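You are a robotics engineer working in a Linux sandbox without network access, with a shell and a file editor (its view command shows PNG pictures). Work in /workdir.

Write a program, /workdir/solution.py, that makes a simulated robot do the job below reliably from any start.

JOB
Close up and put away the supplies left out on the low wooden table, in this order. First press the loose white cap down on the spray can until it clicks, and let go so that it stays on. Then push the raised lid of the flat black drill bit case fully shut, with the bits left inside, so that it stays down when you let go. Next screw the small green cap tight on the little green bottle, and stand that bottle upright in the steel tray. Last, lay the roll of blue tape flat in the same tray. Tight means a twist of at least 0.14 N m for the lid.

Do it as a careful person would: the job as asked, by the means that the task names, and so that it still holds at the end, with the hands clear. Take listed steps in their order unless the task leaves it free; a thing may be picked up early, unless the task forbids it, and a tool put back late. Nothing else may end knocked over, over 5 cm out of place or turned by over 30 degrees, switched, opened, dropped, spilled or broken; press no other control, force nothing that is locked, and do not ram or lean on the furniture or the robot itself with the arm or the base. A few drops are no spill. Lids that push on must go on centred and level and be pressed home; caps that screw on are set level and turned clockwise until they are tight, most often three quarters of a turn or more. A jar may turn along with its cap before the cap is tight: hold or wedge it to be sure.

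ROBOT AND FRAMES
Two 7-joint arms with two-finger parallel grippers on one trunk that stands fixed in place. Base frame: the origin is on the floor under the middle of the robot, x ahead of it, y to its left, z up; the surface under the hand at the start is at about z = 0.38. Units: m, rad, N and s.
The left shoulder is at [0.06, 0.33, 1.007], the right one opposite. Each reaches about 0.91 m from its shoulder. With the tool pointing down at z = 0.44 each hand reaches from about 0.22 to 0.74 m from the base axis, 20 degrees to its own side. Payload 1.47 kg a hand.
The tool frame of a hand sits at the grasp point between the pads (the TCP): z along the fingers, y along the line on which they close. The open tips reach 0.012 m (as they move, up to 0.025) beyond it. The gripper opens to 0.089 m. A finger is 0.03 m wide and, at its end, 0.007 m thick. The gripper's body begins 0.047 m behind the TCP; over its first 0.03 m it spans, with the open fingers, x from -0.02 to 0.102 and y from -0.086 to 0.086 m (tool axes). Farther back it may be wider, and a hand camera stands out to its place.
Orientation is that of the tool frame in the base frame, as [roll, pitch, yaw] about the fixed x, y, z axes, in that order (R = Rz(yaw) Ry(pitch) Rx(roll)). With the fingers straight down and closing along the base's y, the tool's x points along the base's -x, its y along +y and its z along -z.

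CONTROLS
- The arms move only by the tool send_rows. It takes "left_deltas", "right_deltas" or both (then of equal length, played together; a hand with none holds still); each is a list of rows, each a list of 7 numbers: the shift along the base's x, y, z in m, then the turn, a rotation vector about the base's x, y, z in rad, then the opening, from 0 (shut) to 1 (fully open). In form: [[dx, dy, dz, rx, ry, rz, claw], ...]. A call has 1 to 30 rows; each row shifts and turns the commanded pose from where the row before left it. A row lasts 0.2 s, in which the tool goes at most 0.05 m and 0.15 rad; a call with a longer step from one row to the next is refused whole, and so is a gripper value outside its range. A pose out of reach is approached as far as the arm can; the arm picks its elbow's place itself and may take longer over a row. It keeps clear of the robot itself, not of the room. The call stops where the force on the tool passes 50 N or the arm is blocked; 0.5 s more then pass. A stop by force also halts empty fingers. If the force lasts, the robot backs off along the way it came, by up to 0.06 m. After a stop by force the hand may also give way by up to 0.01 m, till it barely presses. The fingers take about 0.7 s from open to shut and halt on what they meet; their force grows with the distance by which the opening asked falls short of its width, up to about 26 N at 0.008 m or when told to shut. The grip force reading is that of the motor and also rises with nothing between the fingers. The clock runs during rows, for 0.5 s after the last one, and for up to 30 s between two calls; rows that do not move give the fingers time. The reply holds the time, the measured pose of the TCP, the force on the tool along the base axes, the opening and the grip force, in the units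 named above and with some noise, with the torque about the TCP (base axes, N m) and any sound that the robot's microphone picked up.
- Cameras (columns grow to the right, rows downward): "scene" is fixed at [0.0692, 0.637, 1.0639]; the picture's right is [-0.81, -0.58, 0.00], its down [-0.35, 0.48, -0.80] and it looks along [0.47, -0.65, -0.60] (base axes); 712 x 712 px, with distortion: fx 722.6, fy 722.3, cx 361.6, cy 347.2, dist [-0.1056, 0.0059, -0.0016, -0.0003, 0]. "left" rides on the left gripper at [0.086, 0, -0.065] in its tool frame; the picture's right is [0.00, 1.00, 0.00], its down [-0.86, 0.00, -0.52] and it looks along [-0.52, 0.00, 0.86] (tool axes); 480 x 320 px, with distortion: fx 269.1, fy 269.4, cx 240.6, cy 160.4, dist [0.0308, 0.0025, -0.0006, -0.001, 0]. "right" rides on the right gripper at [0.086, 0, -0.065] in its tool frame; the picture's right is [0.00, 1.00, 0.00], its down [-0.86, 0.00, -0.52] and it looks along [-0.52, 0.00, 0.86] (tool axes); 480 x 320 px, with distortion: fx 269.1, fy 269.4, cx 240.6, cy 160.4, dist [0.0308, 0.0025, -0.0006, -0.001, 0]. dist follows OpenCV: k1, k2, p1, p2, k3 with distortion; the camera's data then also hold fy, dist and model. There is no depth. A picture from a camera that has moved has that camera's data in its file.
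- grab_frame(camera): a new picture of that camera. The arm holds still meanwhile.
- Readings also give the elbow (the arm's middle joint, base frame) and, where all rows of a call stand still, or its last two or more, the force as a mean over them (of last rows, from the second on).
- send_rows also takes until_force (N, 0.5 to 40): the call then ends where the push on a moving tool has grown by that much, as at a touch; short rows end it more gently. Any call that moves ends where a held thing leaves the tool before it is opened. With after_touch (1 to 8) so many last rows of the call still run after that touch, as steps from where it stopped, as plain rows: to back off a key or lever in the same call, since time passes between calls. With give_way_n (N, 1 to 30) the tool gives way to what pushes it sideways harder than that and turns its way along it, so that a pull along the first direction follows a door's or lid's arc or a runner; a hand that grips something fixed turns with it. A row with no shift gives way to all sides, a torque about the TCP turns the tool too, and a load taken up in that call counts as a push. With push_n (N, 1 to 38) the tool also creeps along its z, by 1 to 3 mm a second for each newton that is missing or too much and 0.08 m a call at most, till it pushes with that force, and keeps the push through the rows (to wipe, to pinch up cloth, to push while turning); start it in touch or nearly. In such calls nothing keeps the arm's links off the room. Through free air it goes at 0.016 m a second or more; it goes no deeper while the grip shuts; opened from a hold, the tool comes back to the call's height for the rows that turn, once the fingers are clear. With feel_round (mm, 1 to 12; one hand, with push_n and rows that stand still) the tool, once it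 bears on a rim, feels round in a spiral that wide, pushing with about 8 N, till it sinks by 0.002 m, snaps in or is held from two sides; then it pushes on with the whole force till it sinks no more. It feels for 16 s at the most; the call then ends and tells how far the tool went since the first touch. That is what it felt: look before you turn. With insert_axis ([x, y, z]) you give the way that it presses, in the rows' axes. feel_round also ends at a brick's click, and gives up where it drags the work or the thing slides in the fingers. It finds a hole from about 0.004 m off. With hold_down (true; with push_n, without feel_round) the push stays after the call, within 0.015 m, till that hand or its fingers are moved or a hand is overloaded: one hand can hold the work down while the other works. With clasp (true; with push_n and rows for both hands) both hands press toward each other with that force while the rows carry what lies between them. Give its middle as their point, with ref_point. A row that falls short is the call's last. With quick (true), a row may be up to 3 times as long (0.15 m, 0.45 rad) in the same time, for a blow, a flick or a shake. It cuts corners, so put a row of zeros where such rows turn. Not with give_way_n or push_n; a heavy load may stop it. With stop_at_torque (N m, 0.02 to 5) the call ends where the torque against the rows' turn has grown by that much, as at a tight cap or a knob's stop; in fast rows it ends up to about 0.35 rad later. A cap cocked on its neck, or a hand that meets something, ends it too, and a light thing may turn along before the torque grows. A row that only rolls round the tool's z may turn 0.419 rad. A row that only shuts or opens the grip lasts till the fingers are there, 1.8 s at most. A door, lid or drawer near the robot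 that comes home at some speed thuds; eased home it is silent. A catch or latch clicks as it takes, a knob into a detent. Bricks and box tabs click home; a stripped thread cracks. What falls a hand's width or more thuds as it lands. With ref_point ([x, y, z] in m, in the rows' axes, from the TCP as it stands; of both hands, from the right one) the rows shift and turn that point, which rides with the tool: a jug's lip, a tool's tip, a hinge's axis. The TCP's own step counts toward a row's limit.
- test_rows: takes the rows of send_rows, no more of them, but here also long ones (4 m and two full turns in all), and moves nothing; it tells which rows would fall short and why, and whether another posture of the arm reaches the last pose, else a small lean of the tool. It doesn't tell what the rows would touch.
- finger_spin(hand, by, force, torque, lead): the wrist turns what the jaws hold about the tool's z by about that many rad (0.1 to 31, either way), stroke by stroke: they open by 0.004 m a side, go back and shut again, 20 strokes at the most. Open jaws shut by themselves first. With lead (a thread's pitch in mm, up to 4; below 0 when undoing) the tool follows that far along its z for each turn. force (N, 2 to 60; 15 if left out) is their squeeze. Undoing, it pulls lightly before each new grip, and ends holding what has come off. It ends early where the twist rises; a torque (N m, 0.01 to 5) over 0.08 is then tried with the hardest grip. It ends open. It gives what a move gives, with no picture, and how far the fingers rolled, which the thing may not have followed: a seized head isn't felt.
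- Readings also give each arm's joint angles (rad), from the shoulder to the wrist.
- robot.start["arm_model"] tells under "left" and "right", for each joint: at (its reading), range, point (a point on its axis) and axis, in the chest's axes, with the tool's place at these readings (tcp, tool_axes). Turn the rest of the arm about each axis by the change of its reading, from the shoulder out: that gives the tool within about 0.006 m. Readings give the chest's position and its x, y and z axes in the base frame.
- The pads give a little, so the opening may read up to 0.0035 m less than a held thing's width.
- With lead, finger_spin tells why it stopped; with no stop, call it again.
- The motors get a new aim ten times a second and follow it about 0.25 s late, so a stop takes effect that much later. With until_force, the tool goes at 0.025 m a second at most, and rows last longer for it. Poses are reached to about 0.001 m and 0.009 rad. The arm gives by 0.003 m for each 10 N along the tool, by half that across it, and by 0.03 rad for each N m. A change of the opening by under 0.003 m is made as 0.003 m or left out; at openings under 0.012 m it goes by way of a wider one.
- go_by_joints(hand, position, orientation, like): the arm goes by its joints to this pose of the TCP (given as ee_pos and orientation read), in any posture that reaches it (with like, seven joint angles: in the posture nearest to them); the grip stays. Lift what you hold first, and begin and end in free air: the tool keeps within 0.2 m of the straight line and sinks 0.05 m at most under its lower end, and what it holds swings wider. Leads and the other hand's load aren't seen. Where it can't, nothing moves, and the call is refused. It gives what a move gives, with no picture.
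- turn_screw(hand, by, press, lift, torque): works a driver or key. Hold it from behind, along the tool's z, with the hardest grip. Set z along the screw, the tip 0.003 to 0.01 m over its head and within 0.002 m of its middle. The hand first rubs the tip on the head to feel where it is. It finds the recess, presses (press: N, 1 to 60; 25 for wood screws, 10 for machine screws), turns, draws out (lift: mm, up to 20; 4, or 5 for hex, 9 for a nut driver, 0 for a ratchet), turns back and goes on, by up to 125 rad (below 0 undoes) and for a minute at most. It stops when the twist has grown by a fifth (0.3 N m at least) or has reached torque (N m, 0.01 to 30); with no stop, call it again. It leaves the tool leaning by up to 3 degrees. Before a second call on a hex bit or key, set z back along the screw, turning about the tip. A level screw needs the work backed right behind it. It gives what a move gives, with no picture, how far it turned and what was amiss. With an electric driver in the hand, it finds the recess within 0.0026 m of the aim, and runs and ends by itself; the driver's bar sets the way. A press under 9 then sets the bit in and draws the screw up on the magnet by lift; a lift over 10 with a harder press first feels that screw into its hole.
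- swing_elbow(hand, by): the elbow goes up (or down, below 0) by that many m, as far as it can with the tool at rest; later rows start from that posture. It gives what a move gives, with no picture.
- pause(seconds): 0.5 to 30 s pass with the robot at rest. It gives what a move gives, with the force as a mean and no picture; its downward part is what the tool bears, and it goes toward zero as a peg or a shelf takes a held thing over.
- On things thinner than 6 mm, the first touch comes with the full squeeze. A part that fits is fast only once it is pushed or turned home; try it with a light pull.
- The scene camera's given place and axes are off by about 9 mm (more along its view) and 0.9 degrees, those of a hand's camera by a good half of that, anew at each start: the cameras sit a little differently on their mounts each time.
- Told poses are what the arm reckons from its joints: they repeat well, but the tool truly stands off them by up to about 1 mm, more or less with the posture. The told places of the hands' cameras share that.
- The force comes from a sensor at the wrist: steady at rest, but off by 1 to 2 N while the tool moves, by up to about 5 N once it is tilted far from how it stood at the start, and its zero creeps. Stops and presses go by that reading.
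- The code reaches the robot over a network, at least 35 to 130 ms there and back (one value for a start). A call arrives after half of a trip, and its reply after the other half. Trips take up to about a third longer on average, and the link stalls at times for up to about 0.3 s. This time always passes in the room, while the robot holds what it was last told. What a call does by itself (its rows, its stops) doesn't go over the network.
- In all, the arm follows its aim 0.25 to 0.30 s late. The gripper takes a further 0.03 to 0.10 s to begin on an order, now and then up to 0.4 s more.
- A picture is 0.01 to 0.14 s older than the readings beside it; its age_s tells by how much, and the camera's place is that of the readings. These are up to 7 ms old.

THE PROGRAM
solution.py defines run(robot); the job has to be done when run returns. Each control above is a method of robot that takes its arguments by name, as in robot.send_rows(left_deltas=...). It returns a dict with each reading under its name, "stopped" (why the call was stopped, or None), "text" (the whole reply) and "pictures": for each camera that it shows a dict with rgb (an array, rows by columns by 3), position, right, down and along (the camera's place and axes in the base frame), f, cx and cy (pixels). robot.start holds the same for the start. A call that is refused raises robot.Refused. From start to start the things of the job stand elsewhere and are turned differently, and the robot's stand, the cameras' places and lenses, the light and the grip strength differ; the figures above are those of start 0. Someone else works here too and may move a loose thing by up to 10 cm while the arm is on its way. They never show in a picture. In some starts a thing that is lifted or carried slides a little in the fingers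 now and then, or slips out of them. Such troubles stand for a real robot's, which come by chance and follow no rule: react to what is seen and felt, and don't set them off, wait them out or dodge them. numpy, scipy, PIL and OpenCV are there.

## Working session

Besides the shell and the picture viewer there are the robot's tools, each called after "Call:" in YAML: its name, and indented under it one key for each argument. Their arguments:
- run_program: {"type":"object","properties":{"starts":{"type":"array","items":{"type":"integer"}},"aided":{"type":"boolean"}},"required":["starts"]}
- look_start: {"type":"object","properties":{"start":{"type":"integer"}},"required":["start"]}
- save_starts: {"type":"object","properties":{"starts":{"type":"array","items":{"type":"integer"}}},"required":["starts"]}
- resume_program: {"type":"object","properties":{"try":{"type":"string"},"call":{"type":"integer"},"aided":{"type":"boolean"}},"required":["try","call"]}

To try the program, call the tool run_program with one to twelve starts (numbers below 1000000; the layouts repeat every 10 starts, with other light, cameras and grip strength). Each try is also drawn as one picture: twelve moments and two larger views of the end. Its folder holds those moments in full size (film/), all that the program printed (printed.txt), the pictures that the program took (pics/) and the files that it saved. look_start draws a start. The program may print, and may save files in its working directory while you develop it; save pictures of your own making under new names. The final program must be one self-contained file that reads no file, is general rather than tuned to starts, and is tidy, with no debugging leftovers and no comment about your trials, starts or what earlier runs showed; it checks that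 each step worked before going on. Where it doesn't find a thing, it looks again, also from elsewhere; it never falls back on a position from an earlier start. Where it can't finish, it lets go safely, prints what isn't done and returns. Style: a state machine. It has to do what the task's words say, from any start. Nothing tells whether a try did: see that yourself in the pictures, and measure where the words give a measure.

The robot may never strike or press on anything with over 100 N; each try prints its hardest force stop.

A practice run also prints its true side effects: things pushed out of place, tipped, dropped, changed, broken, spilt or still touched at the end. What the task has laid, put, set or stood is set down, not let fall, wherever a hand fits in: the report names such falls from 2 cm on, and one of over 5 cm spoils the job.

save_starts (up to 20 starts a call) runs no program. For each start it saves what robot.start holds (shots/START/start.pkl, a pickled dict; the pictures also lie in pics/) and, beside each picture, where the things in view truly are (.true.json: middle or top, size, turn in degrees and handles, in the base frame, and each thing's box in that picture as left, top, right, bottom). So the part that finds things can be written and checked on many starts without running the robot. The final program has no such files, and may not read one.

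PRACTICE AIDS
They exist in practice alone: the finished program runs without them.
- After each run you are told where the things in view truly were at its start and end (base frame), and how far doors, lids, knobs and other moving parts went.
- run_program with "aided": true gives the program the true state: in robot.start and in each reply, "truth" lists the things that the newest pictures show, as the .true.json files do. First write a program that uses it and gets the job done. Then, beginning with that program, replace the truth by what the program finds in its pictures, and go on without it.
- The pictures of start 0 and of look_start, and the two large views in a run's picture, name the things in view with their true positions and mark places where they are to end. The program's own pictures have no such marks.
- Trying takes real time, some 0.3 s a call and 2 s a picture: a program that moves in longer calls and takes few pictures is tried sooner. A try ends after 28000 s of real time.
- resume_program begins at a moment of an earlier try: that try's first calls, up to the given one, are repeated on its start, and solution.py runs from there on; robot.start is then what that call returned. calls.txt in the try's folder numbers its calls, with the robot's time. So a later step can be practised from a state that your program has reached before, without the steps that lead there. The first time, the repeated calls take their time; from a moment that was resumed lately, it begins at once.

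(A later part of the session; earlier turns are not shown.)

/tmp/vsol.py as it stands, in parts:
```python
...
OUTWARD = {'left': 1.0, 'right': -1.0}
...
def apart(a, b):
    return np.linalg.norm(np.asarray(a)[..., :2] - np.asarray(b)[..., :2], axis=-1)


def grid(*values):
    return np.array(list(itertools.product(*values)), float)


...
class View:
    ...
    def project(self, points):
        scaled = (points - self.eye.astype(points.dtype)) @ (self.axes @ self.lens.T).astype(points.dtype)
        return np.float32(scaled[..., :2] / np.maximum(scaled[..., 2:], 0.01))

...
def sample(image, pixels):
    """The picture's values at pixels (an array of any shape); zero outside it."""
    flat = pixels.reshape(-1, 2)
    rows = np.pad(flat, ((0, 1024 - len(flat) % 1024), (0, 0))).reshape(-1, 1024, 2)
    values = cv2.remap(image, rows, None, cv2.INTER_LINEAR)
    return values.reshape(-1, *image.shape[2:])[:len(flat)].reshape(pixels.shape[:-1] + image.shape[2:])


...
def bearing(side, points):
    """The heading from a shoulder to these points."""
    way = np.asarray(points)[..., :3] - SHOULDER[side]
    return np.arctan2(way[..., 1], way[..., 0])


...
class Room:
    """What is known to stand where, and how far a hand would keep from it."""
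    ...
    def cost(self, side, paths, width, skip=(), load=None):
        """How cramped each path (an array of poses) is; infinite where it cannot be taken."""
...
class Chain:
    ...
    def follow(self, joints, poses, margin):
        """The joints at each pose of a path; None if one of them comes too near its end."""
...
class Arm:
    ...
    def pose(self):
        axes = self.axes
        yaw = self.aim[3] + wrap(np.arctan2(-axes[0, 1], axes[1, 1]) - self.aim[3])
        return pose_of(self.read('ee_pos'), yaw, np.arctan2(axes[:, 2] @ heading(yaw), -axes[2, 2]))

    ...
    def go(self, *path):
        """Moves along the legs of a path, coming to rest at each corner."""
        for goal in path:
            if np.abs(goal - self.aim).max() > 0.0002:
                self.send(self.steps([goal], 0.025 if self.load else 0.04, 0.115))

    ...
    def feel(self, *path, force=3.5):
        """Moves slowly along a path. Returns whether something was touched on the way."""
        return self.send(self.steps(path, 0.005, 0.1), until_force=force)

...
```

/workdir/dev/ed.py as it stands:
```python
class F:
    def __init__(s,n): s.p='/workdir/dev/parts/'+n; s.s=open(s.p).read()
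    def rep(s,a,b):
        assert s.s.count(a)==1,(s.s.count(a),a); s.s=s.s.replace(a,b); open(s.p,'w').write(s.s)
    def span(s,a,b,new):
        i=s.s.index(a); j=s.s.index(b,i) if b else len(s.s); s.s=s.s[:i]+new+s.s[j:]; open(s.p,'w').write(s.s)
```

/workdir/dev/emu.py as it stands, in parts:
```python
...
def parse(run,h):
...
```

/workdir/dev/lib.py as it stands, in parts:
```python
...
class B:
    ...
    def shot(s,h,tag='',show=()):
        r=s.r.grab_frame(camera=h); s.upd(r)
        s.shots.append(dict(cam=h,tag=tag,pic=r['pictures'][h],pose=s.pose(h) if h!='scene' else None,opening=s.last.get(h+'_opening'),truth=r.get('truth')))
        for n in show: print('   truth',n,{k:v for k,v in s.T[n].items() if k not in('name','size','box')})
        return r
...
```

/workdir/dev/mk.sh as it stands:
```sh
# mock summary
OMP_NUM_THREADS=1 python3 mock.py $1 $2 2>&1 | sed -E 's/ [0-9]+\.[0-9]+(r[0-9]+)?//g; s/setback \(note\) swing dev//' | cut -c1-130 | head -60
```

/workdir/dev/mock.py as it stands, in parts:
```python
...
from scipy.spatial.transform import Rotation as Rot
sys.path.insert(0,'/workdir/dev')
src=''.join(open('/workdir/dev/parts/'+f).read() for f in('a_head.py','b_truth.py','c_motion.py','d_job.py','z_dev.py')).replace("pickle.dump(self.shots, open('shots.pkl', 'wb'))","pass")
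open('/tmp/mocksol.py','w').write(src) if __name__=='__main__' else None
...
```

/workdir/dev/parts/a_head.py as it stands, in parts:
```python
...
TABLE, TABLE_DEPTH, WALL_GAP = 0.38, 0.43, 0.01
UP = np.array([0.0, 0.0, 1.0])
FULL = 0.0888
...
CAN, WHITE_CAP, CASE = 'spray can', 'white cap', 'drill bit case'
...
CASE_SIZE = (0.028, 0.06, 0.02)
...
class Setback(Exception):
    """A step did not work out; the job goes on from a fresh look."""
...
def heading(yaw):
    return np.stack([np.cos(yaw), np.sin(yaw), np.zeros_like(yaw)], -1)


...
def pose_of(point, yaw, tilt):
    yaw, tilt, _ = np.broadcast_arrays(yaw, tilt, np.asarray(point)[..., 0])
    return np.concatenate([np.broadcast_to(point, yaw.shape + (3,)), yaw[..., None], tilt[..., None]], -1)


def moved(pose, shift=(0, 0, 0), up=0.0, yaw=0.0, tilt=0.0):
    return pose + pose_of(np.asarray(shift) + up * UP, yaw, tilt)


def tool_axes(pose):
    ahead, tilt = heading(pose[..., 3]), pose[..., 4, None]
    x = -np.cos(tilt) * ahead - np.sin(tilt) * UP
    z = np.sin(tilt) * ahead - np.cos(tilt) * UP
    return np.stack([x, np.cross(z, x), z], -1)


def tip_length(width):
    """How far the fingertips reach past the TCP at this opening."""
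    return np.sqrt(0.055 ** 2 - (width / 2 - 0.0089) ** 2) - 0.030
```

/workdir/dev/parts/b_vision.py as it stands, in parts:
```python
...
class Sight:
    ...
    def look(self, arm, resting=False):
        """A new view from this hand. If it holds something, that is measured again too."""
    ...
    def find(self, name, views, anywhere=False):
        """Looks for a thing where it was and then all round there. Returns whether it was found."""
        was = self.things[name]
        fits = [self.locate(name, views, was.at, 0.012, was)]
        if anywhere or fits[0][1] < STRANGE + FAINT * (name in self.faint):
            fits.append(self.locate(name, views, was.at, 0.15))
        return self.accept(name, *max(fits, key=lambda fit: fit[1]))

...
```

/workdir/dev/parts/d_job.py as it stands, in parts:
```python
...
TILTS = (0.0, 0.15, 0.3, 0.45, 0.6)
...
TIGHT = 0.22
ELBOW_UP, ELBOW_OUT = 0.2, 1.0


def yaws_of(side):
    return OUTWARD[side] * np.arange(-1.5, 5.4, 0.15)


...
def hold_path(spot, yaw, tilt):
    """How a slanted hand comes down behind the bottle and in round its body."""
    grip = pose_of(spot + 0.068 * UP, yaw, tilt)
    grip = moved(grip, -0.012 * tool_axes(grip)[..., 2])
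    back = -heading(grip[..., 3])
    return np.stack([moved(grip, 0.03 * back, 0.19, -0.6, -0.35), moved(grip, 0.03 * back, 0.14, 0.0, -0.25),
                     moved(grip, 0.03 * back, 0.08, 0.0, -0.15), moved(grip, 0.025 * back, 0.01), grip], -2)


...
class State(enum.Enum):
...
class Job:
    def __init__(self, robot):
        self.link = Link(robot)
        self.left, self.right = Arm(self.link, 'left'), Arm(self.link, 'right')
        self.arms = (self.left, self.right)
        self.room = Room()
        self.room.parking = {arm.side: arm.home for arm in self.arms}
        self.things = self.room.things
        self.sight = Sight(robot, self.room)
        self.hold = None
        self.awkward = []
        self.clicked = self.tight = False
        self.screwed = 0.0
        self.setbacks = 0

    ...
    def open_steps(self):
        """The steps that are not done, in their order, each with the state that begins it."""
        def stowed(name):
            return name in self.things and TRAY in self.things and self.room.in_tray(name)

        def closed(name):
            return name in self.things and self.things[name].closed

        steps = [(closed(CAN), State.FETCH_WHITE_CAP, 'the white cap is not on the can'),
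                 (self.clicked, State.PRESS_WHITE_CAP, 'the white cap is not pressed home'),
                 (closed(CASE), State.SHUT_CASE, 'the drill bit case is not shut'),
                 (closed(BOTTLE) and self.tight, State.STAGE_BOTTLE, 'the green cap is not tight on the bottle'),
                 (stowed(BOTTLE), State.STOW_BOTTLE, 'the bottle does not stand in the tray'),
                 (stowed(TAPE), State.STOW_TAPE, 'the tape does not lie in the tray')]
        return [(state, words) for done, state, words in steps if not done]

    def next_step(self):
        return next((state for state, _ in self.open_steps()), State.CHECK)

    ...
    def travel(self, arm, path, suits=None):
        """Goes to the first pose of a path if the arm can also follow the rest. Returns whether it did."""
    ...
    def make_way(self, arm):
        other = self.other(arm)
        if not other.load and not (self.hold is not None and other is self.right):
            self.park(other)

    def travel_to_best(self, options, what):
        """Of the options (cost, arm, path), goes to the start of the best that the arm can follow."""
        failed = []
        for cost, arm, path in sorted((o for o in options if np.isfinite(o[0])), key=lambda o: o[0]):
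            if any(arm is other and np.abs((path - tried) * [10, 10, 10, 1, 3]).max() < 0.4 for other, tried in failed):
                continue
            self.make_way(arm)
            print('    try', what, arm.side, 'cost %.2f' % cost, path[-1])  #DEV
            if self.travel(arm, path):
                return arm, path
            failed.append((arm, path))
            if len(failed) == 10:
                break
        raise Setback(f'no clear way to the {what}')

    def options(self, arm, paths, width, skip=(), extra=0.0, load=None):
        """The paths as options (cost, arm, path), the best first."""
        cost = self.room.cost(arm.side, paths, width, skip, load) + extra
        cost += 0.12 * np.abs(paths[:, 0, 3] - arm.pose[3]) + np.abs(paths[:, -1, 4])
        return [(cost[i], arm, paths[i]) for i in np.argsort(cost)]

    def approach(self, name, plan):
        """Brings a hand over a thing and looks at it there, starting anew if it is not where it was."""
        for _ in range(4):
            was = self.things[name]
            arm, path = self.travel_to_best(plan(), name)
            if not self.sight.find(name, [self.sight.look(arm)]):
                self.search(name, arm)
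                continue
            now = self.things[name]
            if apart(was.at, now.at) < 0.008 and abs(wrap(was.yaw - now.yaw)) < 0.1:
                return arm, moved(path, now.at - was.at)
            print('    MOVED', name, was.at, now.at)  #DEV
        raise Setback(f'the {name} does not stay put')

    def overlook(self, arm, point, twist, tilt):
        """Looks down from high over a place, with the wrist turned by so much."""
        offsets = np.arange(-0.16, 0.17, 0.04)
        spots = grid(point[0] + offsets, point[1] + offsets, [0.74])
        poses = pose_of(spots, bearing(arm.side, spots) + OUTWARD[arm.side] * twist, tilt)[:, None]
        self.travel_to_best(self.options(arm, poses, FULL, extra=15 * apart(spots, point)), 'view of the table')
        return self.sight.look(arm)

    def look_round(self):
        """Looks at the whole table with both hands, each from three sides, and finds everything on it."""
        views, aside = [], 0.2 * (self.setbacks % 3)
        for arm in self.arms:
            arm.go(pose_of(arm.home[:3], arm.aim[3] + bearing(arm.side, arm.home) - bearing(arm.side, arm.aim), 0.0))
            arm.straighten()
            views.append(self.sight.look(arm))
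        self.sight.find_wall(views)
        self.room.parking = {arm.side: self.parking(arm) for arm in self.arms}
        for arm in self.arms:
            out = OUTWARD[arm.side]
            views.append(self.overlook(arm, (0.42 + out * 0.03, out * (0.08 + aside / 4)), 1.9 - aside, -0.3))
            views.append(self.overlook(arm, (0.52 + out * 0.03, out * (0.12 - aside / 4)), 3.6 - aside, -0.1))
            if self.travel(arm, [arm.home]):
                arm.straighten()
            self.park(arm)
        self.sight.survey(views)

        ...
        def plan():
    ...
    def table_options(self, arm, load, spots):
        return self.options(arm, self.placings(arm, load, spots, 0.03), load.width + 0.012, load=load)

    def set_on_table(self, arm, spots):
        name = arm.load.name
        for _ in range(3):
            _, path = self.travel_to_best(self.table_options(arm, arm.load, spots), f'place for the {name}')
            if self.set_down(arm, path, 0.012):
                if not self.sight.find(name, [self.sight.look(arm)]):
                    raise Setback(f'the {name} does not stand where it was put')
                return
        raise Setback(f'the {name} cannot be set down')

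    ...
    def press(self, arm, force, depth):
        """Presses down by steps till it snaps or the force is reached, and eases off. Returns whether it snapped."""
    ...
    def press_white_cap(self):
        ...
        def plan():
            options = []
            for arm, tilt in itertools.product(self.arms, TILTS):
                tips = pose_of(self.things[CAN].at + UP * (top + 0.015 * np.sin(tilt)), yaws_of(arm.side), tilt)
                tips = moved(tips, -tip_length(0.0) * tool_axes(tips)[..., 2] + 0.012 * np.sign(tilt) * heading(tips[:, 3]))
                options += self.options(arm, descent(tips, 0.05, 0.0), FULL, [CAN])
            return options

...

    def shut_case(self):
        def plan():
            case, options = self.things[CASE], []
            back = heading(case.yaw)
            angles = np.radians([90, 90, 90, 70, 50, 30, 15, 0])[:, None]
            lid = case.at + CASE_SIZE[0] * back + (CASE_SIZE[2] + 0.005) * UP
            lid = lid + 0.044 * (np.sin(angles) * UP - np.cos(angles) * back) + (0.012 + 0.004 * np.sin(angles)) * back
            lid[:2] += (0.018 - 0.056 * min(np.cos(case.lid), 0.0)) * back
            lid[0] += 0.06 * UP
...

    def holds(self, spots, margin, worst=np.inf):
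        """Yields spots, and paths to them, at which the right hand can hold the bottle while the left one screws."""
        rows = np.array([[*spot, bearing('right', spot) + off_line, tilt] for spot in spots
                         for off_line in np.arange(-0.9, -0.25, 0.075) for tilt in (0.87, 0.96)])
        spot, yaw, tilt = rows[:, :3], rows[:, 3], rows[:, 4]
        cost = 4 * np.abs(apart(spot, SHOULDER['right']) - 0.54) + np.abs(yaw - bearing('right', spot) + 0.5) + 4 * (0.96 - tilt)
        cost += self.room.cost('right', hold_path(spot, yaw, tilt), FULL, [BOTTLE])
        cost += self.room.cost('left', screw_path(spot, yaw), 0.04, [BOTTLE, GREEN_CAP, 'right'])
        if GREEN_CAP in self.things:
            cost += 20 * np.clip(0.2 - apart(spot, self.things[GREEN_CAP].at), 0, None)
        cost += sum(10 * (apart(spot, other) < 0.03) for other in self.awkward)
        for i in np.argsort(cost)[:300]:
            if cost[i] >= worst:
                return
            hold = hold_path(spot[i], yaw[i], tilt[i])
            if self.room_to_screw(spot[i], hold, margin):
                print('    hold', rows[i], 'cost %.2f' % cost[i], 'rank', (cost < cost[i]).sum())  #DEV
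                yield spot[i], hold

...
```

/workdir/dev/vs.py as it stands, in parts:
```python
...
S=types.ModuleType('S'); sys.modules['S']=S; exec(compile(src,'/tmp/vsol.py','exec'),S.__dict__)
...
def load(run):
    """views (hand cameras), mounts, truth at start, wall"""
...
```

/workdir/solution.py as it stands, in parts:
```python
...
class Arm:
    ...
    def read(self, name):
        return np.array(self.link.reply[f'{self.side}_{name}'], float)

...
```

```bash
cd /workdir/dev; cat > /tmp/e.py <<'E'
import sys; sys.path.insert(0,'/workdir/dev')
from ed import F
f=F('d_job.py')
f.span("    def shut_case(self):","    def holds(",'''    def lid_options(self):
        """Paths that begin over the case, come down behind its lid and sweep the lid shut."""
        case, options = self.things[CASE], []
        back = heading(case.yaw)
        angles = np.radians([90, 90, 90, 70, 50, 30, 15, 0])[:, None]
        lid = case.at + CASE_SIZE[0] * back + (CASE_SIZE[2] + 0.005) * UP
        lid = lid + 0.044 * (np.sin(angles) * UP - np.cos(angles) * back) + (0.012 + 0.004 * np.sin(angles)) * back
        lid[:2] += (0.018 - 0.056 * min(np.cos(case.lid), 0.0)) * back
        lid[0] += 0.06 * UP
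        lid[-1] = lid[-2] * [1, 1, 0] + (TABLE + 0.0255) * UP
        for arm, tilt, aside in itertools.product(self.arms, TILTS[:4], (-0.035, 0.0, 0.035)):
            yaws = yaws_of(arm.side)[:, None]
            sweep = pose_of(lid + aside * heading(case.yaw + np.pi / 2) + 0.015 * np.sin(tilt) * UP, yaws, tilt)
            sweep = drawn_back(sweep, tip_length(0.0))
            above = drawn_back(pose_of(case.at + CASE_SIZE[2] * UP, yaws, tilt), 0.135)
            extra = 0.5 * np.abs(np.sin(yaws[:, 0] - case.yaw)) + 15 * abs(aside) + self.room.cost(arm.side, above, FULL, [CASE])
            options += self.options(arm, np.concatenate([above, (above + sweep[:, :1]) / 2, sweep], 1), 0.0, [CASE], extra)
        return options

    def shut_case(self):
        arm, (above, _, over, behind, *arc, shut) = self.approach(CASE, self.lid_options)
        arm.grip(0.0)
        arm.go(over)
        if arm.feel(behind):
            arm.go(over)
            raise Setback('something is in the way behind the lid')
        arm.feel(*arc, force=8.0)
        touched = arm.feel(moved(shut, up=-0.006))
        if touched:
            self.press(arm, 10.0, 0.012)
        down = touched and abs(arm.pose[2] - shut[2]) < 0.004
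        arm.go(moved(arm.aim, up=0.06), above)
        arm.grip(FULL)
        if not (self.sight.find(CASE, [self.sight.look(arm)]) and self.things[CASE].closed and down):
            raise Setback('the lid of the case is not down')
        return self.next_step()

''')
f.rep("""    grip = pose_of(spot + 0.068 * UP, yaw, tilt)
    grip = moved(grip, -0.012 * tool_axes(grip)[..., 2])
""","""    grip = drawn_back(pose_of(spot + 0.068 * UP, yaw, tilt), 0.012)
""")
f.rep("""tips = moved(tips, -tip_length(0.0) * tool_axes(tips)[..., 2] + 0.012 * np.sign(tilt) * heading(tips[:, 3]))""",
"""tips = moved(drawn_back(tips, tip_length(0.0)), 0.012 * np.sign(tilt) * heading(tips[:, 3]))""")
f=F('a_head.py')
f.rep("def tip_length(width):",'''def drawn_back(pose, distance):
    return moved(pose, -distance * tool_axes(pose)[..., 2])


def tip_length(width):''')
E
python3 /tmp/e.py; sed -n 1,200p mock.py
```

```text
"""kinematic mock for planner tests"""
import numpy as np, pickle, sys, io, contextlib, copy, time, importlib.util, os
from scipy.spatial.transform import Rotation as Rot
sys.path.insert(0,'/workdir/dev')
src=''.join(open('/workdir/dev/parts/'+f).read() for f in('a_head.py','b_truth.py','c_motion.py','d_job.py','z_dev.py')).replace("pickle.dump(self.shots, open('shots.pkl', 'wb'))","pass")
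open('/tmp/mocksol.py','w').write(src) if __name__=='__main__' else None
sys.path.insert(0,'/tmp'); import mocksol as S
from ds import load
A=-0.579; n=np.array([np.cos(A),np.sin(A)]); t=np.array([-n[1],n[0]])
LAY=[load(k) for k in range(10)]
LAY=[(T,{s['cam']:s['pose'] for s in Sh if s['tag']=='start'}) for Sh,T in LAY]
SIZE={'spray can':(.033,.179),'wcap':(.033,.051),'empty oil bottle':(.022,.128),'gcap':(.014,.016),'insulating tape':(.031,.019)}
class Refused(Exception): pass
def layout(seed):
    rng=np.random.default_rng(seed); T,poses=copy.deepcopy(LAY[seed%10])
    if seed<10: return T,poses
    piv=np.array(T['drill bit case lid']['pivot'][:2]); wall=0.614+(piv-[0.538,0.06])@n
    def put(nm,s,d): T[nm]['centre'][:2]=list(n*(wall-d)+t*(piv@t+s))
    def ok():
        r=S.Room(); sg=S.Sight.__new__(S.Sight); sg.room=r; sg.T={}; sg.first=False; sg.note(list(T.values())); sg.survey([])
        for nm in (S.CAN,S.WHITE_CAP,S.BOTTLE,S.GREEN_CAP,S.TAPE):
            p=r.things[nm].at
            if r.free_radius(p[None],[nm])[0]<S.RADIUS[nm]+0.015: return False
            if not(0.055<wall-p[:2]@n<0.40 and (p[:2]-piv)@t<0.23): return False
        tr=r.things[S.TRAY]; pts=tr.at+S.grid([-.08,-.04,0,.04,.08],[-.055,0,.055],[0])@S.turned(tr.yaw).T
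        return r.free_radius(pts,[S.TRAY]).min()>-0.012 and min(b.distance(pts+[0,0,.01]).min() for b in S.blocks_of(r.things[S.CASE]))>0.01 and 0.1<wall-tr.at[:2]@n<0.40
    T0=copy.deepcopy(T)
    while True:
        T.update(copy.deepcopy(T0))
        if seed%20<10:
            put('spray can',rng.uniform(-.43,-.03),rng.uniform(.06,.21)); put('empty oil bottle',rng.uniform(.03,.23),rng.uniform(.06,.17))
            put('insulating tape',rng.uniform(-.08,.06),rng.uniform(.29,.39)); put('parts tray',rng.uniform(-.23,-.1),rng.uniform(.19,.39)); T['parts tray']['yaw']=rng.uniform(-180,180)
        else:
            nm=rng.choice(list(SIZE)+['parts tray']); a=rng.uniform(0,6.28); T[nm]['centre'][:2]=list(np.array(T[nm]['centre'][:2])+rng.uniform(.04,.1)*np.array([np.cos(a),np.sin(a)]))
        with contextlib.redirect_stdout(io.StringIO()):
            if ok(): return T,poses
class Mock:
    Refused=Refused
    def __init__(s,seed):
        s.T,poses=layout(seed); s.cmd={h:[np.array(poses[h][0]),poses[h][1]] for h in('left','right')}; s.open={h:.0888 for h in s.cmd}; s.held={h:None for h in s.cmd}; s.t=0; s.calls=0
        s.model=pickle.load(open(f'/workdir/shots/{seed%10}/start.pkl','rb'))['arm_model']; s.chain={h:S.Chain(h,s.model[h],[0,0,1.007]) for h in s.cmd}; s.q={h:s.chain[h].rest.copy() for h in s.cmd}; s.cmd={h:[s.chain[h].tcp,np.diag([-1,1,-1.])] for h in s.cmd}
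        s.cap0=LAY[seed%10][0]['gcap']['centre']; s.scoot=(9,0); s.armgap=9
        s.thread=0; s.twist=0; s.F={h:0 for h in s.cmd}; s.pen={h:0 for h in s.cmd}; s.snapped=False
        s.start=s.reply(); s.start['truth']=s.truth(); s.start['pictures']={}; s.start['arm_model']=s.model; s.start['chest position']=[0,0,1.007]
    def truth(s): return copy.deepcopy(list(s.T.values()))
    def reply(s,text='',stopped=None):
        r=dict(text=text,stopped=stopped,time=round(s.t,1))
        for h,(p,R) in s.cmd.items():
            r.update({h+'_ee_pos':(p+[0,0,s.pen[h]]).round(4).tolist(),h+'_orientation':Rot.from_matrix(R).as_euler('xyz').round(3).tolist(),h+'_contact_force':[0,0,s.pen[h]*1700],h+'_torque':[0,0,s.twist],h+'_opening':s.open[h],h+'_joint angles':s.q[h].round(3).tolist()})
        return r
    def grab_frame(s,camera): return dict(pictures={camera:None},truth=s.truth())
    def go_by_joints(s,hand,position,orientation,like):
        c=s.chain[hand]; dev=max(np.linalg.norm(c.forward(q)[0]-position) for q in np.linspace(s.q[hand],like,9))
        if dev>0.06: print('  setback (note) swing dev %.3f'%dev)
        s.q[hand]=np.array(like); s.cmd[hand]=[np.array(position),Rot.from_euler('xyz',orientation).as_matrix()]; s.t+=2; return s.reply()
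    def test_rows(s,**k): return dict(text='ok')
    def foot(s,nm): return np.array([*s.T[nm]['centre'][:2],s.T[nm]['foot_top_z'][0]])
    def setfoot(s,nm,f):
        H=SIZE[nm][1]; s.T[nm]['centre']=[f[0],f[1],f[2]+H/2]; s.T[nm]['foot_top_z']=[f[2],f[2]+H]
    def support(s,nm,f):
        if nm=='wcap' and S.apart(f,s.foot('spray can'))<.01: return .527
        if nm=='gcap' and S.apart(f,s.foot('empty oil bottle'))<.01: return .498
        return .384 if S.apart(f,s.T['parts tray']['centre'])<.06 else .38
    def send_rows(s,until_force=None,stop_at_torque=None,push_n=None,feel_round=None,**k):
        (key,rows),=k.items(); h=key[:-7]; s.calls+=1; s.t+=.5; text=''
        for r in rows:
            assert np.linalg.norm(r[:3])<=.05 and np.linalg.norm(r[3:6])<=.15 and 0<=r[6]<=1,r
            s.t+=.2; p,R=s.cmd[h]; p=p+r[:3]; R=Rot.from_rotvec(r[3:6]).as_matrix()@R; s.cmd[h]=[p,R]; w=r[6]*.0888
            c=s.chain[h]
            for fr in (.25,.33,.5,1,1):
                x,Q,P,A=c.forward(s.q[h]); e=np.append(p-x,.3*Rot.from_matrix(R@Q.T).as_rotvec())*fr; J=np.hstack([np.cross(A,x-P),.3*A])
                s.q[h]=s.q[h]+J@np.linalg.solve(J.T@J+1e-4*np.eye(6),e)
            if h=='left':
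                cap=s.cap0; L=c.links(s.q[h]); g=S.Block(np.array([cap[0]-.22,cap[1]+.31+.3,.41]),(.13,.3,.41)).distance(L).min()-.052
                if g<s.scoot[0]: s.scoot=(g,s.t)
            if s.held['right'] and s.held['right'][0]=='empty oil bottle' and h=='left':
                s.armgap=min(s.armgap,S.link_gap(c.links(s.q[h]),s.chain['right'].links(s.q['right'])))
            if c.margins(s.q[h]).min()<0: print('  LIMIT setback',h,s.q[h]); s.q[h]=np.clip(s.q[h],*c.limits)
            if s.held[h] and w>s.open[h]: s.held[h]=None; s.twist=0
            if not s.held[h]:
                s.open[h]=w
                if w==0:
                    for nm,(rad,H) in SIZE.items():
                        f=s.foot(nm); tip=p+.018*R[:,2]
                        if S.apart(tip,f)<.012 and f[2]<tip[2]<f[2]+H:
                            s.held[h]=(nm,(f-p)@R); s.open[h]=.022 if nm=='empty oil bottle' and tip[2]-f[2]>.1 else 2*rad
                            if nm=='empty oil bottle' and tip[2]-f[2]>.1 and s.thread>0: s.open[h]=.028
                            if nm=='empty oil bottle' or nm=='gcap' and s.thread>0 and s.held['right']: 
                                if s.thread>0 and h=='left' and s.held['right']: continue
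                            if nm=='gcap' and s.thread>0 and (h=='right' or not s.held['right']): s.held[h]=('empty oil bottle',(s.foot('empty oil bottle')-p)@R)
                    if s.held['right'] and h=='left' and S.apart(p,s.foot('gcap'))<.005 and s.foot('gcap')[2]>.49: s.held[h]=('gcap',(s.foot('gcap')-p)@R); s.open[h]=.028
            pen=0
            if s.held[h]:
                nm,off=s.held[h]; f=p+R@off; z=s.support(nm,f); pen=max(0,z-f[2]); f[2]+=pen
                if nm=='gcap' and z>.49 and f[2]<.5 and r[5]<-.02:
                    s.thread-=r[5]; s.twist=max(0,(s.thread-4.1)*.4); pen=0
                    if stop_at_torque and s.twist>stop_at_torque: return s.reply('stopped','torque')
                if nm=='empty oil bottle' and s.thread>0: s.setfoot('gcap',f+[0,0,.116])
                s.setfoot(nm,f)
                if nm=='wcap' and z>.5 and pen>.007 and not s.snapped: s.snapped=True; text='heard: snap'
            elif w==0 and S.apart(p,s.T['drill bit case']['centre'])<.065:
                low=p[2]+.0243*R[2,2]-.015*abs(R[2,0]); pen=max(0,.4055-low)
                if pen: s.T['drill bit case lid']['now']=0
            s.pen[h]=pen
            if pen and until_force: s.cmd[h][0]=p+[0,0,pen]; s.pen[h]=0; return s.reply('stopped',"row's line")
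        return s.reply(text)
def one(seed):
    o=io.StringIO(); t0=time.process_time()
    with contextlib.redirect_stdout(o):
        m=Mock(seed)
        try: S.run(m)
        except BaseException:
            import traceback; print(traceback.format_exc())
    txt=o.getvalue(); open(f'/tmp/mock{seed}.txt','w').write(txt)
    L=txt.split('\n'); costs=[l.split('cost')[1].split()[0]+('r'+l.split()[-1] if 'rank' in l else '') for l in L if ' cost ' in l]
    return f"{seed} {'DONE' if 'job is done' in txt else 'FAIL'} t={m.t:.0f} scoot={1000*m.scoot[0]:.0f}@{m.scoot[1]:.0f} arms={1000*m.armgap:.0f} calls={m.calls} cpu={time.process_time()-t0:.0f} {' '.join(costs)} "+' | '.join(l.strip() for l in L if 'setback' in l)[:200]+(txt[-500:] if 'Traceback' in txt else '')
if __name__=='__main__':
    from multiprocessing import Pool
    with Pool(2) as p:
        for r in p.imap(one,range(int(sys.argv[1]),int(sys.argv[2]))): print(r,flush=True)
```

```bash
cd /workdir/dev; cat > /tmp/e.py <<'E'
import sys; sys.path.insert(0,'/workdir/dev')
from ed import F
f=F('d_job.py')
f.rep("""        down = touched and abs""","""        self.shut = touched and abs""")
f.rep("""self.things[CASE].closed and down):""","""self.things[CASE].closed and self.shut):""")
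f.rep("""(closed(CASE), State.SHUT_CASE""","""(closed(CASE) and self.shut, State.SHUT_CASE""")
f.rep("self.clicked = self.tight = False","self.clicked = self.shut = self.tight = False")
E
python3 /tmp/e.py; cat > v19.py <<'E'
from vs import *
import copy,itertools
def cover(v0,pose,P):
    A=S.tool_axes(pose); R0=v0.shot['pose'][1]; p0=np.array(v0.shot['pose'][0]); v=copy.copy(v0)
    v.told=(pose[:3]+A@(R0.T@(v0.told[0]-p0)),A@R0.T@v0.told[1]); return cov(v,P)
OFF=np.array([[x,y,z] for x,y in((.022,0),(-.022,0),(0,.022),(0,-.022)) for z in(0,.064,.128)])
def cov(v,P): return S.sample(v.clear,v.project(P[:,None]+OFF)).mean(1)**2*np.clip(.45/np.linalg.norm(P-v.eye,axis=1),0,1)
D=[]
for k in range(50,60):
    V,M,T,wall=load(f'026_start{k}'); V=V[:6]; n=S.heading(np.array(wall[0])); t=S.heading(np.array(wall[0]+np.pi/2)); piv=np.array(T['drill bit case lid']['pivot'])
    ss,dd=np.meshgrid(np.arange(.24,-.5,-.02),np.arange(.04,.41,.02)); P=n*(wall[1]-dd.ravel()[:,None])+t*(piv@t+ss.ravel()[:,None])+S.UP*.38
    P=P[P[:,0]>.2]
    room=S.Room(); room.wall=wall; D.append((V,P,room,sum(cov(v,P) for v in V)))
    if k in(52,57): print(k,wall,P[0],[np.round(v.shot['pose'][0],2) for v in V])
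def pose(room,side,x,y,tw,ti):
    o=np.arange(-.16,.17,.04); spots=S.grid(x+o,y+o,[.74]); poses=S.pose_of(spots,S.bearing(side,spots)+S.OUTWARD[side]*tw,ti)[:,None]
    c=room.cost(side,poses,.0888)+15*S.apart(spots,[x,y]); return poses[c.argmin(),0]
def loss(c): return np.exp(-c/.5).mean()
print('base',np.mean([loss(d[3]) for d in D]),[round(d[3].min(),1) for d in D])
for side,xs,ys in(('left',(.45,.52,.59),(.12,.2,.28,.36)),('right',(.3,.37,.44),(-.4,-.32,-.24,-.16))):
    R=[]
    for x,y,tw,ti in itertools.product(xs,ys,(-.3,0,.3,.6,1.0),(-.45,-.3,-.15,0)):
        cs=[d[3]+cover(d[0][0],pose(d[2],side,x,y,tw,ti),d[1]) for d in D]; R.append((np.mean([loss(c) for c in cs]),x,y,tw,ti,cs))
    R.sort(key=lambda r:r[0])
    for r in R[:6]: print(side,np.round(r[:5],4),[float(round(c.min(),1)) for c in r[5]])
    D=[(*d[:3],c) for d,c in zip(D,R[0][5])]
E
python3 v19.py 2>&1 | cut -c1-260 | head -30
```

```text
52 (-0.579, np.float64(0.6458505127764675)) [0.842  0.1807 0.38  ] [array([0.42, 0.27, 0.76]), array([ 0.42, -0.22,  0.76]), array([0.45, 0.08, 0.74]), array([0.55, 0.12, 0.74]), array([ 0.39, -0.08,  0.74]), array([ 0.49, -0.12,  0.74])]
57 (-0.579, np.float64(0.5766406399865288)) [0.792  0.2307 0.38  ] [array([0.42, 0.33, 0.76]), array([ 0.42, -0.12,  0.76]), array([0.45, 0.08, 0.74]), array([0.55, 0.12, 0.74]), array([ 0.39, -0.08,  0.74]), array([ 0.45, -0.12,  0.74])]
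base 0.03920595847960761 [np.float64(0.1), np.float64(0.1), np.float64(0.0), np.float64(0.3), np.float64(0.2), np.float64(0.2), np.float64(0.1), np.float64(0.0), np.float64(0.0), np.float64(0.1)]
left [0.0231 0.59   0.12   0.     0.    ] [0.1, 0.1, 0.4, 0.8, 0.2, 0.2, 0.1, 0.9, 0.0, 0.1]
left [ 0.0232  0.45    0.12   -0.3     0.    ] [0.1, 0.1, 0.4, 0.8, 0.2, 0.2, 0.1, 0.5, 0.0, 0.1]
left [ 0.0234  0.52    0.12   -0.3     0.    ] [0.1, 0.1, 0.4, 0.8, 0.2, 0.2, 0.1, 0.8, 0.0, 0.1]
left [ 0.0234  0.59    0.2    -0.3     0.    ] [0.1, 0.1, 0.4, 0.8, 0.2, 0.2, 0.1, 0.9, 0.0, 0.1]
left [ 0.0234  0.59    0.12   -0.3     0.    ] [0.1, 0.1, 0.4, 0.8, 0.2, 0.2, 0.1, 0.9, 0.0, 0.1]
left [0.0235 0.59   0.12   0.3    0.    ] [0.1, 0.1, 0.4, 0.8, 0.2, 0.2, 0.1, 0.7, 0.0, 0.1]
right [ 0.0071  0.3    -0.4    -0.3    -0.15  ] [1.1, 1.1, 0.8, 1.1, 1.2, 1.2, 1.1, 0.9, 0.8, 1.1]
right [ 0.0071  0.37   -0.4    -0.3    -0.3   ] [1.1, 1.1, 0.8, 1.1, 1.2, 1.2, 1.1, 0.9, 0.5, 1.1]
right [ 0.0072  0.3    -0.32    0.     -0.15  ] [1.1, 1.1, 0.8, 1.1, 1.2, 1.2, 1.1, 0.9, 0.4, 1.1]
right [ 0.0072  0.37   -0.4    -0.3    -0.45  ] [1.0, 1.0, 0.8, 1.1, 1.2, 1.1, 1.0, 0.9, 0.8, 1.1]
right [ 0.0073  0.44   -0.4     0.     -0.45  ] [1.0, 0.9, 0.8, 1.1, 1.2, 1.2, 1.0, 0.9, 0.7, 0.9]
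right [ 0.0074  0.3    -0.4    -0.3    -0.3   ] [1.1, 1.1, 0.8, 1.1, 1.2, 1.2, 1.1, 0.9, 0.8, 1.1]
```

```bash
cd /workdir/dev; cat > /tmp/e.py <<'E'
import sys; sys.path.insert(0,'/workdir/dev')
from ed import F
f=F('d_job.py')
f.rep("""            out = OUTWARD[arm.side]
            views.append(self.overlook(arm, (0.42 + out * 0.03, out * (0.08 + aside / 4)), 1.9 - aside, -0.3))
            views.append(self.overlook(arm, (0.52 + out * 0.03, out * (0.12 - aside / 4)), 3.6 - aside, -0.1))
""","""            for x, y, twist, tilt in OUTLOOKS[arm.side]:
                views.append(self.overlook(arm, (x, y + aside / 8), twist + aside, tilt))
""")
f.rep("each from three sides","each from four places")
f.rep("views, aside = [], 0.2 * (self.setbacks % 3)","views, aside = [], (0.0, -0.25, 0.25)[self.setbacks % 3]")
f.rep("""ELBOW_UP, ELBOW_OUT = 0.2, 1.0
""","""ELBOW_UP, ELBOW_OUT = 0.2, 1.0
# Where each hand looks over the table from: x, y, the turn of its wrist, and its tilt.
OUTLOOKS = {'left': ((0.55, 0.14, 0.0, -0.1), (0.45, 0.08, 1.9, -0.3), (0.55, 0.12, 3.6, -0.1)),
            'right': ((0.33, -0.34, 0.0, -0.15), (0.39, -0.08, 1.9, -0.3), (0.49, -0.12, 3.6, -0.1))}
""")
E
python3 /tmp/e.py; sh mk.sh 0 30
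```

```text
0 DONE t=342 scoot=154@154 arms=38 calls=201 cpu=11 setback: no clear way to the view of the table | setback: no clear way to the 
1 DONE t=342 scoot=148@189 arms=35 calls=198 cpu=11 setback: no clear way to the view of the table | setback: no clear way to the 
2 DONE t=337 scoot=171@176 arms=48 calls=201 cpu=9 setback: no clear way to the view of the table | setback: no clear way to the v
3 DONE t=352 scoot=189@187 arms=46 calls=201 cpu=13 setback: no clear way to the view of the table | setback: no clear way to the 
4 DONE t=354 scoot=151@203 arms=46 calls=210 cpu=11 setback: no clear way to the view of the table | setback: no clear way to the 
5 DONE t=336 scoot=142@183 arms=32 calls=185 cpu=11 setback: no clear way to the view of the table | setback: no clear way to the 
6 DONE t=344 scoot=103@194 arms=38 calls=205 cpu=10 setback: no clear way to the view of the table | setback: no clear way to the 
7 DONE t=348 scoot=192@175 arms=48 calls=203 cpu=11 setback: no clear way to the view of the table | setback: no clear way to the 
8 DONE t=284 scoot=71@166 arms=33 calls=167 cpu=10 
9 DONE t=344 scoot=172@175 arms=32 calls=197 cpu=11 setback: no clear way to the view of the table | setback: no clear way to the 
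10 DONE t=452 scoot=154@265 arms=38 calls=255 cpu=24 setback: no clear way to the view of the table | setback: no clear way to the
11 DONE t=345 scoot=148@191 arms=35 calls=202 cpu=11 setback: no clear way to the view of the table | setback: no clear way to the
12 DONE t=336 scoot=171@175 arms=49 calls=201 cpu=9 setback: no clear way to the view of the table | setback: no clear way to the 
13 DONE t=345 scoot=192@167 arms=69 calls=200 cpu=10 setback: no clear way to the view of the table | setback: no clear way to the
14 DONE t=332 scoot=142@187 arms=46 calls=202 cpu=10 setback: no clear way to the view of the table | setback: no clear way to the
15 DONE t=339 scoot=141@188 arms=36 calls=189 cpu=10 setback: no clear way to the view of the table | setback: no clear way to the
16 DONE t=344 scoot=103@193 arms=38 calls=205 cpu=10 setback: no clear way to the view of the table | setback: no clear way to the
17 DONE t=349 scoot=192@175 arms=48 calls=204 cpu=11 setback: no clear way to the view of the table | setback: no clear way to the
18 DONE t=283 scoot=71@166 arms=32 calls=167 cpu=14 
19 DONE t=344 scoot=174@175 arms=32 calls=197 cpu=10 setback: no clear way to the view of the table | setback: no clear way to the
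20 DONE t=337 scoot=113@192 arms=46 calls=198 cpu=10 setback: no clear way to the view of the table | setback: no clear way to the
21 DONE t=348 scoot=112@191 arms=47 calls=201 cpu=10 setback: no clear way to the view of the table | setback: no clear way to the
22 DONE t=329 scoot=163@182 arms=66 calls=199 cpu=9 setback: no clear way to the view of the table | setback: no clear way to the 
23 DONE t=336 scoot=186@167 arms=45 calls=200 cpu=11 setback: no clear way to the view of the table | setback: no clear way to the
24 DONE t=330 scoot=146@168 arms=32 calls=202 cpu=10 setback: no clear way to the view of the table | setback: no clear way to the
25 DONE t=431 scoot=101@374 arms=46 calls=239 cpu=25 setback: no clear way to the view of the table | setback: no clear way to the
26 DONE t=337 scoot=137@194 arms=43 calls=202 cpu=11 setback: no clear way to the view of the table | setback: no clear way to the
27 DONE t=339 scoot=170@181 arms=35 calls=202 cpu=10 setback: no clear way to the view of the table | setback: no clear way to the
28 DONE t=284 scoot=66@162 arms=37 calls=167 cpu=11 
29 DONE t=341 scoot=180@171 arms=31 calls=195 cpu=10 setback: no clear way to the view of the table | setback: no clear way to the
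```

```bash
cd /workdir/dev; grep -n -B14 -m1 "setback" /tmp/mock0.txt | cut -c1-200; cat t14.py
```

```text
16-    l 23.2 [0.42, 0.2908, 0.76] yaw 0.44 tilt 0.20 F [0, 0, 0] Tz 0 o 0.0888 q [-0.2, 0.2, 0.2, 2.5, 0.1, 0.6, -2.7] 
17-    take up [-0.166  0.189  0.227  2.485  0.089  0.65  -2.715] [-0.4484  0.2103  0.5     2.4857 -0.0103  0.6476 -2.6402]
18-    l 25.2 [0.42, 0.2908, 0.76] yaw 0.44 tilt 0.20 F [0, 0, 0] Tz 0 o 0.0888 q [-0.4, 0.2, 0.5, 2.5, -0.0, 0.6, -2.6] 
19-    l 26.5 [0.39, 0.4, 0.78] yaw 0.76 tilt 0.00 F [0, 0, 0] Tz 0 o 0.0888 q [-0.6, -0.0, 0.4, 2.7, 0.0, 0.4, -2.6] 
20-    try view of the table right cost 0.36 [ 0.33  -0.34   0.74  -0.037 -0.15 ]
21-    try view of the table right cost 0.94 [ 0.33   -0.38    0.74   -0.1831 -0.15  ]
22-    try view of the table right cost 0.96 [ 0.29   -0.34    0.74   -0.0435 -0.15  ]
23-    try view of the table right cost 1.19 [ 0.29   -0.38    0.74   -0.2141 -0.15  ]
24-    try view of the table right cost 1.56 [ 0.25   -0.34    0.74   -0.0526 -0.15  ]
25-    try view of the table right cost 1.59 [ 0.33   -0.26    0.74    0.2537 -0.15  ]
26-    try view of the table right cost 1.66 [ 0.29  -0.42   0.74  -0.373 -0.15 ]
27-    try view of the table right cost 1.67 [ 0.25   -0.38    0.74   -0.2573 -0.15  ]
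28-    try view of the table right cost 1.68 [ 0.33   -0.42    0.74   -0.3218 -0.15  ]
29-    try view of the table right cost 1.74 [ 0.29   -0.26    0.74    0.2954 -0.15  ]
30:  setback: no clear way to the view of the table
import sys,io,contextlib,numpy as np
import mock; S=mock.S
seed=int(sys.argv[1]); what=sys.argv[2]
orig=S.Job.travel_to_best
def ttb(self,options,w):
    try: return orig(self,options,w)
    except S.Setback:
        sys.stdout=sys.__stdout__
        print('FAILED',w)
        for cost,arm,path in sorted((o for o in options if np.isfinite(o[0])),key=lambda o:o[0])[:2]:
            print('cost',cost,arm.side,arm.aim,path[0],arm.joints)
            for k,way in enumerate(self.routes(arm,path[0])):
                whole=[*way,*path[1:]]
                tr=arm.chain.follow(arm.joints,S.sampled([arm.aim,*whole],0.01),0.08)
                tr2=arm.chain.follow(arm.joints,S.sampled([arm.aim,*whole],0.01),-9)
                t,links=arm.trail(arm.joints,[arm.aim,*whole],self.room)
                o=self.other(arm)
                print(' way',np.round(way,2).tolist(),'follow',tr is not None,'trail',t is not None, None if t is None else S.link_gap(links,o.chain.links(o.joints)).min().round(3), None if tr2 is None else np.array([arm.chain.margins(q) for q in tr2]).min(0).round(2))
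        print({n:t.at for n,t in self.things.items()})
        raise SystemExit
S.Job.travel_to_best=ttb
sys.stdout=io.StringIO()
S.run(mock.Mock(seed))
```

```bash
cd /workdir/dev; python3 t14.py 0 x 2>&1 | cut -c1-250 | head -12; python3 - <<'E'
import pickle
m=pickle.load(open('/workdir/shots/0/start.pkl','rb'))['arm_model']
print(m['right']['range'],m['left']['range'])
E
```

```text
FAILED view of the table
cost 0.35860344136801003 right [ 0.39   -0.3     0.78   -0.4593  0.    ] [ 0.33  -0.34   0.74  -0.037 -0.15 ] [-0.33  -0.056  0.43   2.746  0.055  0.447 -2.631]
 way [[0.39, -0.3, 0.78, -0.46, 0.0], [0.33, -0.34, 0.74, -0.04, -0.15], [0.33, -0.34, 0.74, -0.04, -0.15]] follow False trail False None [ 2.67  1.97  2.62  0.33  2.97  2.1  -0.08]
 way [[0.39, -0.3, 0.78, -0.46, 0.0], [0.34, -0.36, 0.75, -0.13, -0.12], [0.33, -0.34, 0.74, -0.04, -0.15], [0.33, -0.34, 0.74, -0.04, -0.15]] follow False trail False None [ 2.64  1.97  2.62  0.33  2.98  2.1  -0.08]
 way [[0.39, -0.3, 0.78, -0.46, 0.0], [0.33, -0.34, 0.74, -0.04, -0.15], [0.33, -0.34, 0.74, -0.04, -0.15]] follow False trail False None [ 2.67  1.97  2.62  0.33  2.97  2.1  -0.08]
 way [[0.39, -0.3, 0.78, -0.46, 0.0], [0.34, -0.36, 0.75, -0.13, -0.12], [0.33, -0.34, 0.74, -0.04, -0.15], [0.33, -0.34, 0.74, -0.04, -0.15]] follow False trail False None [ 2.64  1.97  2.62  0.33  2.98  2.1  -0.08]
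 way [[0.39, -0.3, 0.78, -0.46, 0.0], [0.33, -0.34, 0.74, -0.04, -0.15], [0.33, -0.34, 0.74, -0.04, -0.15]] follow False trail False None [ 2.67  1.97  2.62  0.33  2.97  2.1  -0.08]
 way [[0.39, -0.3, 0.78, -0.46, 0.0], [0.34, -0.36, 0.75, -0.13, -0.12], [0.33, -0.34, 0.74, -0.04, -0.15], [0.33, -0.34, 0.74, -0.04, -0.15]] follow False trail False None [ 2.64  1.97  2.62  0.33  2.98  2.1  -0.08]
cost 0.941072557201382 right [ 0.39   -0.3     0.78   -0.4593  0.    ] [ 0.33   -0.38    0.74   -0.1831 -0.15  ] [-0.33  -0.056  0.43   2.746  0.055  0.447 -2.631]
 way [[0.39, -0.3, 0.78, -0.46, 0.0], [0.33, -0.38, 0.74, -0.18, -0.15], [0.33, -0.38, 0.74, -0.18, -0.15]] follow False trail False None [ 2.6   1.97  2.62  0.35  2.97  2.1  -0.08]
 way [[0.39, -0.3, 0.78, -0.46, 0.0], [0.34, -0.3, 0.76, -0.35, -0.06], [0.33, -0.38, 0.74, -0.18, -0.15], [0.33, -0.38, 0.74, -0.18, -0.15]] follow False trail False None [ 2.61  1.9   2.62  0.29  2.88  2.1  -0.08]
 way [[0.39, -0.3, 0.78, -0.46, 0.0], [0.33, -0.38, 0.74, -0.18, -0.15], [0.33, -0.38, 0.74, -0.18, -0.15]] follow False trail False None [ 2.6   1.97  2.62  0.35  2.97  2.1  -0.08]
[[-3.05433, 3.05433], [-2.02458, 2.05949], [-3.05433, 3.05433], [-0.05236, 3.15905], [-3.05433, 3.05433], [-1.65806, 3.10669], [-3.05433, 3.05433]] [[-3.05433, 3.05433], [-2.02458, 2.05949], [-3.05433, 3.05433], [-0.05236, 3.15905], [-3.05433, 3.05433], [-1.65806, 3.10669], [-3.05433, 3.05433]]
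```

```bash
cd /workdir/dev; cat > /tmp/e.py <<'E'
import sys; sys.path.insert(0,'/workdir/dev')
from ed import F
f=F('d_job.py')
f.rep("views, aside = [], (0.0, -0.25, 0.25)[self.setbacks % 3]","views, aside = [], 0.2 * (self.setbacks % 3)")
f.rep("(0.55, 0.14, 0.0, -0.1)","(0.55, 0.12, 0.15, -0.05)")
f.rep("(0.33, -0.34, 0.0, -0.15)","(0.33, -0.36, 0.35, -0.2)")
f.span("    def travel_to_best(","    def options(",'''    def travel_to_best(self, options):
        """Of the options (cost, arm, path), goes to the start of the best that its arm can follow. Returns them, or None."""
        failed = []
        for cost, arm, path in sorted((o for o in options if np.isfinite(o[0])), key=lambda o: o[0]):
            if any(arm is other and np.abs((path - tried) * [10, 10, 10, 1, 3]).max() < 0.4 for other, tried in failed):
                continue
            self.make_way(arm)
            print('    try', arm.side, 'cost %.2f' % cost, path[-1])  #DEV
            if self.travel(arm, path):
                return arm, path
            failed.append((arm, path))
            if len(failed) == 10:
                break
        return None

    def reach(self, options, what):
        chosen = self.travel_to_best(options)
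        if not chosen:
            raise Setback(f'no clear way to the {what}')
        return chosen

''')
f.rep("self.travel_to_best(plan(), name)","self.reach(plan(), name)")
f.rep("self.travel_to_best(self.table_options(arm, arm.load, spots), f'place","self.reach(self.table_options(arm, arm.load, spots), f'place")
f.rep("""        self.travel_to_best(self.options(arm, poses, FULL, extra=15 * apart(spots, point)), 'view of the table')
        return self.sight.look(arm)
""","""        there = self.travel_to_best(self.options(arm, poses, FULL, extra=15 * apart(spots, point)))
        if not there: print('  setback (note) no outlook')  #DEV
        return [self.sight.look(arm)] if there else []
""")
f.rep('''"""Looks down from high over a place, with the wrist turned by so much."""''','''"""The view, if it is to be had, from high over a place with the wrist turned by so much."""''')
f.rep("views.append(self.overlook(arm, (x, y + aside / 8), twist + aside, tilt))","views += self.overlook(arm, (x, y + aside / 8), twist + aside, tilt)")
E
python3 /tmp/e.py; sed -i 's/travel_to_best/reach/g' t14.py; sh mk.sh 0 30
```

```text
0 DONE t=297 scoot=154@111 arms=38 calls=177 cpu=10 
1 DONE t=296 scoot=148@145 arms=35 calls=174 cpu=10 
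2 DONE t=292 scoot=171@132 arms=48 calls=177 cpu=8 
3 DONE t=308 scoot=189@145 arms=46 calls=177 cpu=12 
4 DONE t=308 scoot=151@158 arms=46 calls=184 cpu=9 
5 DONE t=293 scoot=142@142 arms=32 calls=164 cpu=9 
6 DONE t=298 scoot=103@149 arms=38 calls=179 cpu=8 
7 DONE t=302 scoot=192@131 arms=48 calls=177 cpu=9 
8 DONE t=281 scoot=71@165 arms=33 calls=167 cpu=9 
9 DONE t=301 scoot=172@134 arms=32 calls=176 cpu=9 
10 DONE t=366 scoot=154@180 arms=38 calls=210 cpu=20 setback: no clear way to the spray can
11 DONE t=299 scoot=148@147 arms=35 calls=178 cpu=9 
12 DONE t=292 scoot=171@132 arms=49 calls=177 cpu=8 
13 DONE t=300 scoot=192@124 arms=69 calls=176 cpu=9 
14 DONE t=286 scoot=142@142 arms=46 calls=176 cpu=9 
15 DONE t=296 scoot=141@147 arms=36 calls=168 cpu=8 
16 DONE t=298 scoot=103@149 arms=38 calls=179 cpu=8 
17 DONE t=303 scoot=192@131 arms=48 calls=178 cpu=9 
18 DONE t=280 scoot=71@165 arms=32 calls=167 cpu=13 
19 DONE t=302 scoot=174@134 arms=32 calls=176 cpu=9 
20 DONE t=292 scoot=113@149 arms=46 calls=174 cpu=9 
21 DONE t=302 scoot=112@147 arms=47 calls=177 cpu=9 
22 DONE t=284 scoot=163@139 arms=66 calls=175 cpu=8 
23 DONE t=292 scoot=186@124 arms=45 calls=176 cpu=10 
24 DONE t=284 scoot=146@124 arms=32 calls=176 cpu=8 
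25 DONE t=348 scoot=101@291 arms=46 calls=197 cpu=19 setback: no clear way to the spray can
26 DONE t=291 scoot=137@150 arms=43 calls=176 cpu=8 
27 DONE t=293 scoot=170@137 arms=35 calls=176 cpu=8 
28 DONE t=281 scoot=66@160 arms=37 calls=167 cpu=10 
29 DONE t=298 scoot=180@130 arms=31 calls=174 cpu=8 
```

```bash
cd /workdir/dev; sh build.sh vision; cat build.sh; python3 -c "import ast;ast.parse(open('/workdir/solution.py').read())"
```

```text
cd /workdir/dev/parts
V="b_camera.py b_shapes.py b_vision.py"
if [ "$1" = truth ]; then cat a_head.py b_truth.py c_motion.py d_job.py z_dev.py > /workdir/solution.py
elif [ "$1" = final ]; then cat a_head.py $V c_motion.py d_job.py | grep -v '#DEV' > /workdir/solution.py
else cat a_head.py $V c_motion.py d_job.py z_dev.py > /workdir/solution.py; fi
python3 -m py_compile /workdir/solution.py
[ "$1" = final ] || sed -i 's/^def run(robot):/def run(robot):\n    import sys; sys.stdout=open("log.txt","w",buffering=1)/' /workdir/solution.py
[ "$2" = survey ] && sed -i 's/^ONLY_SURVEY = False/ONLY_SURVEY = True/' /workdir/solution.py
true
```

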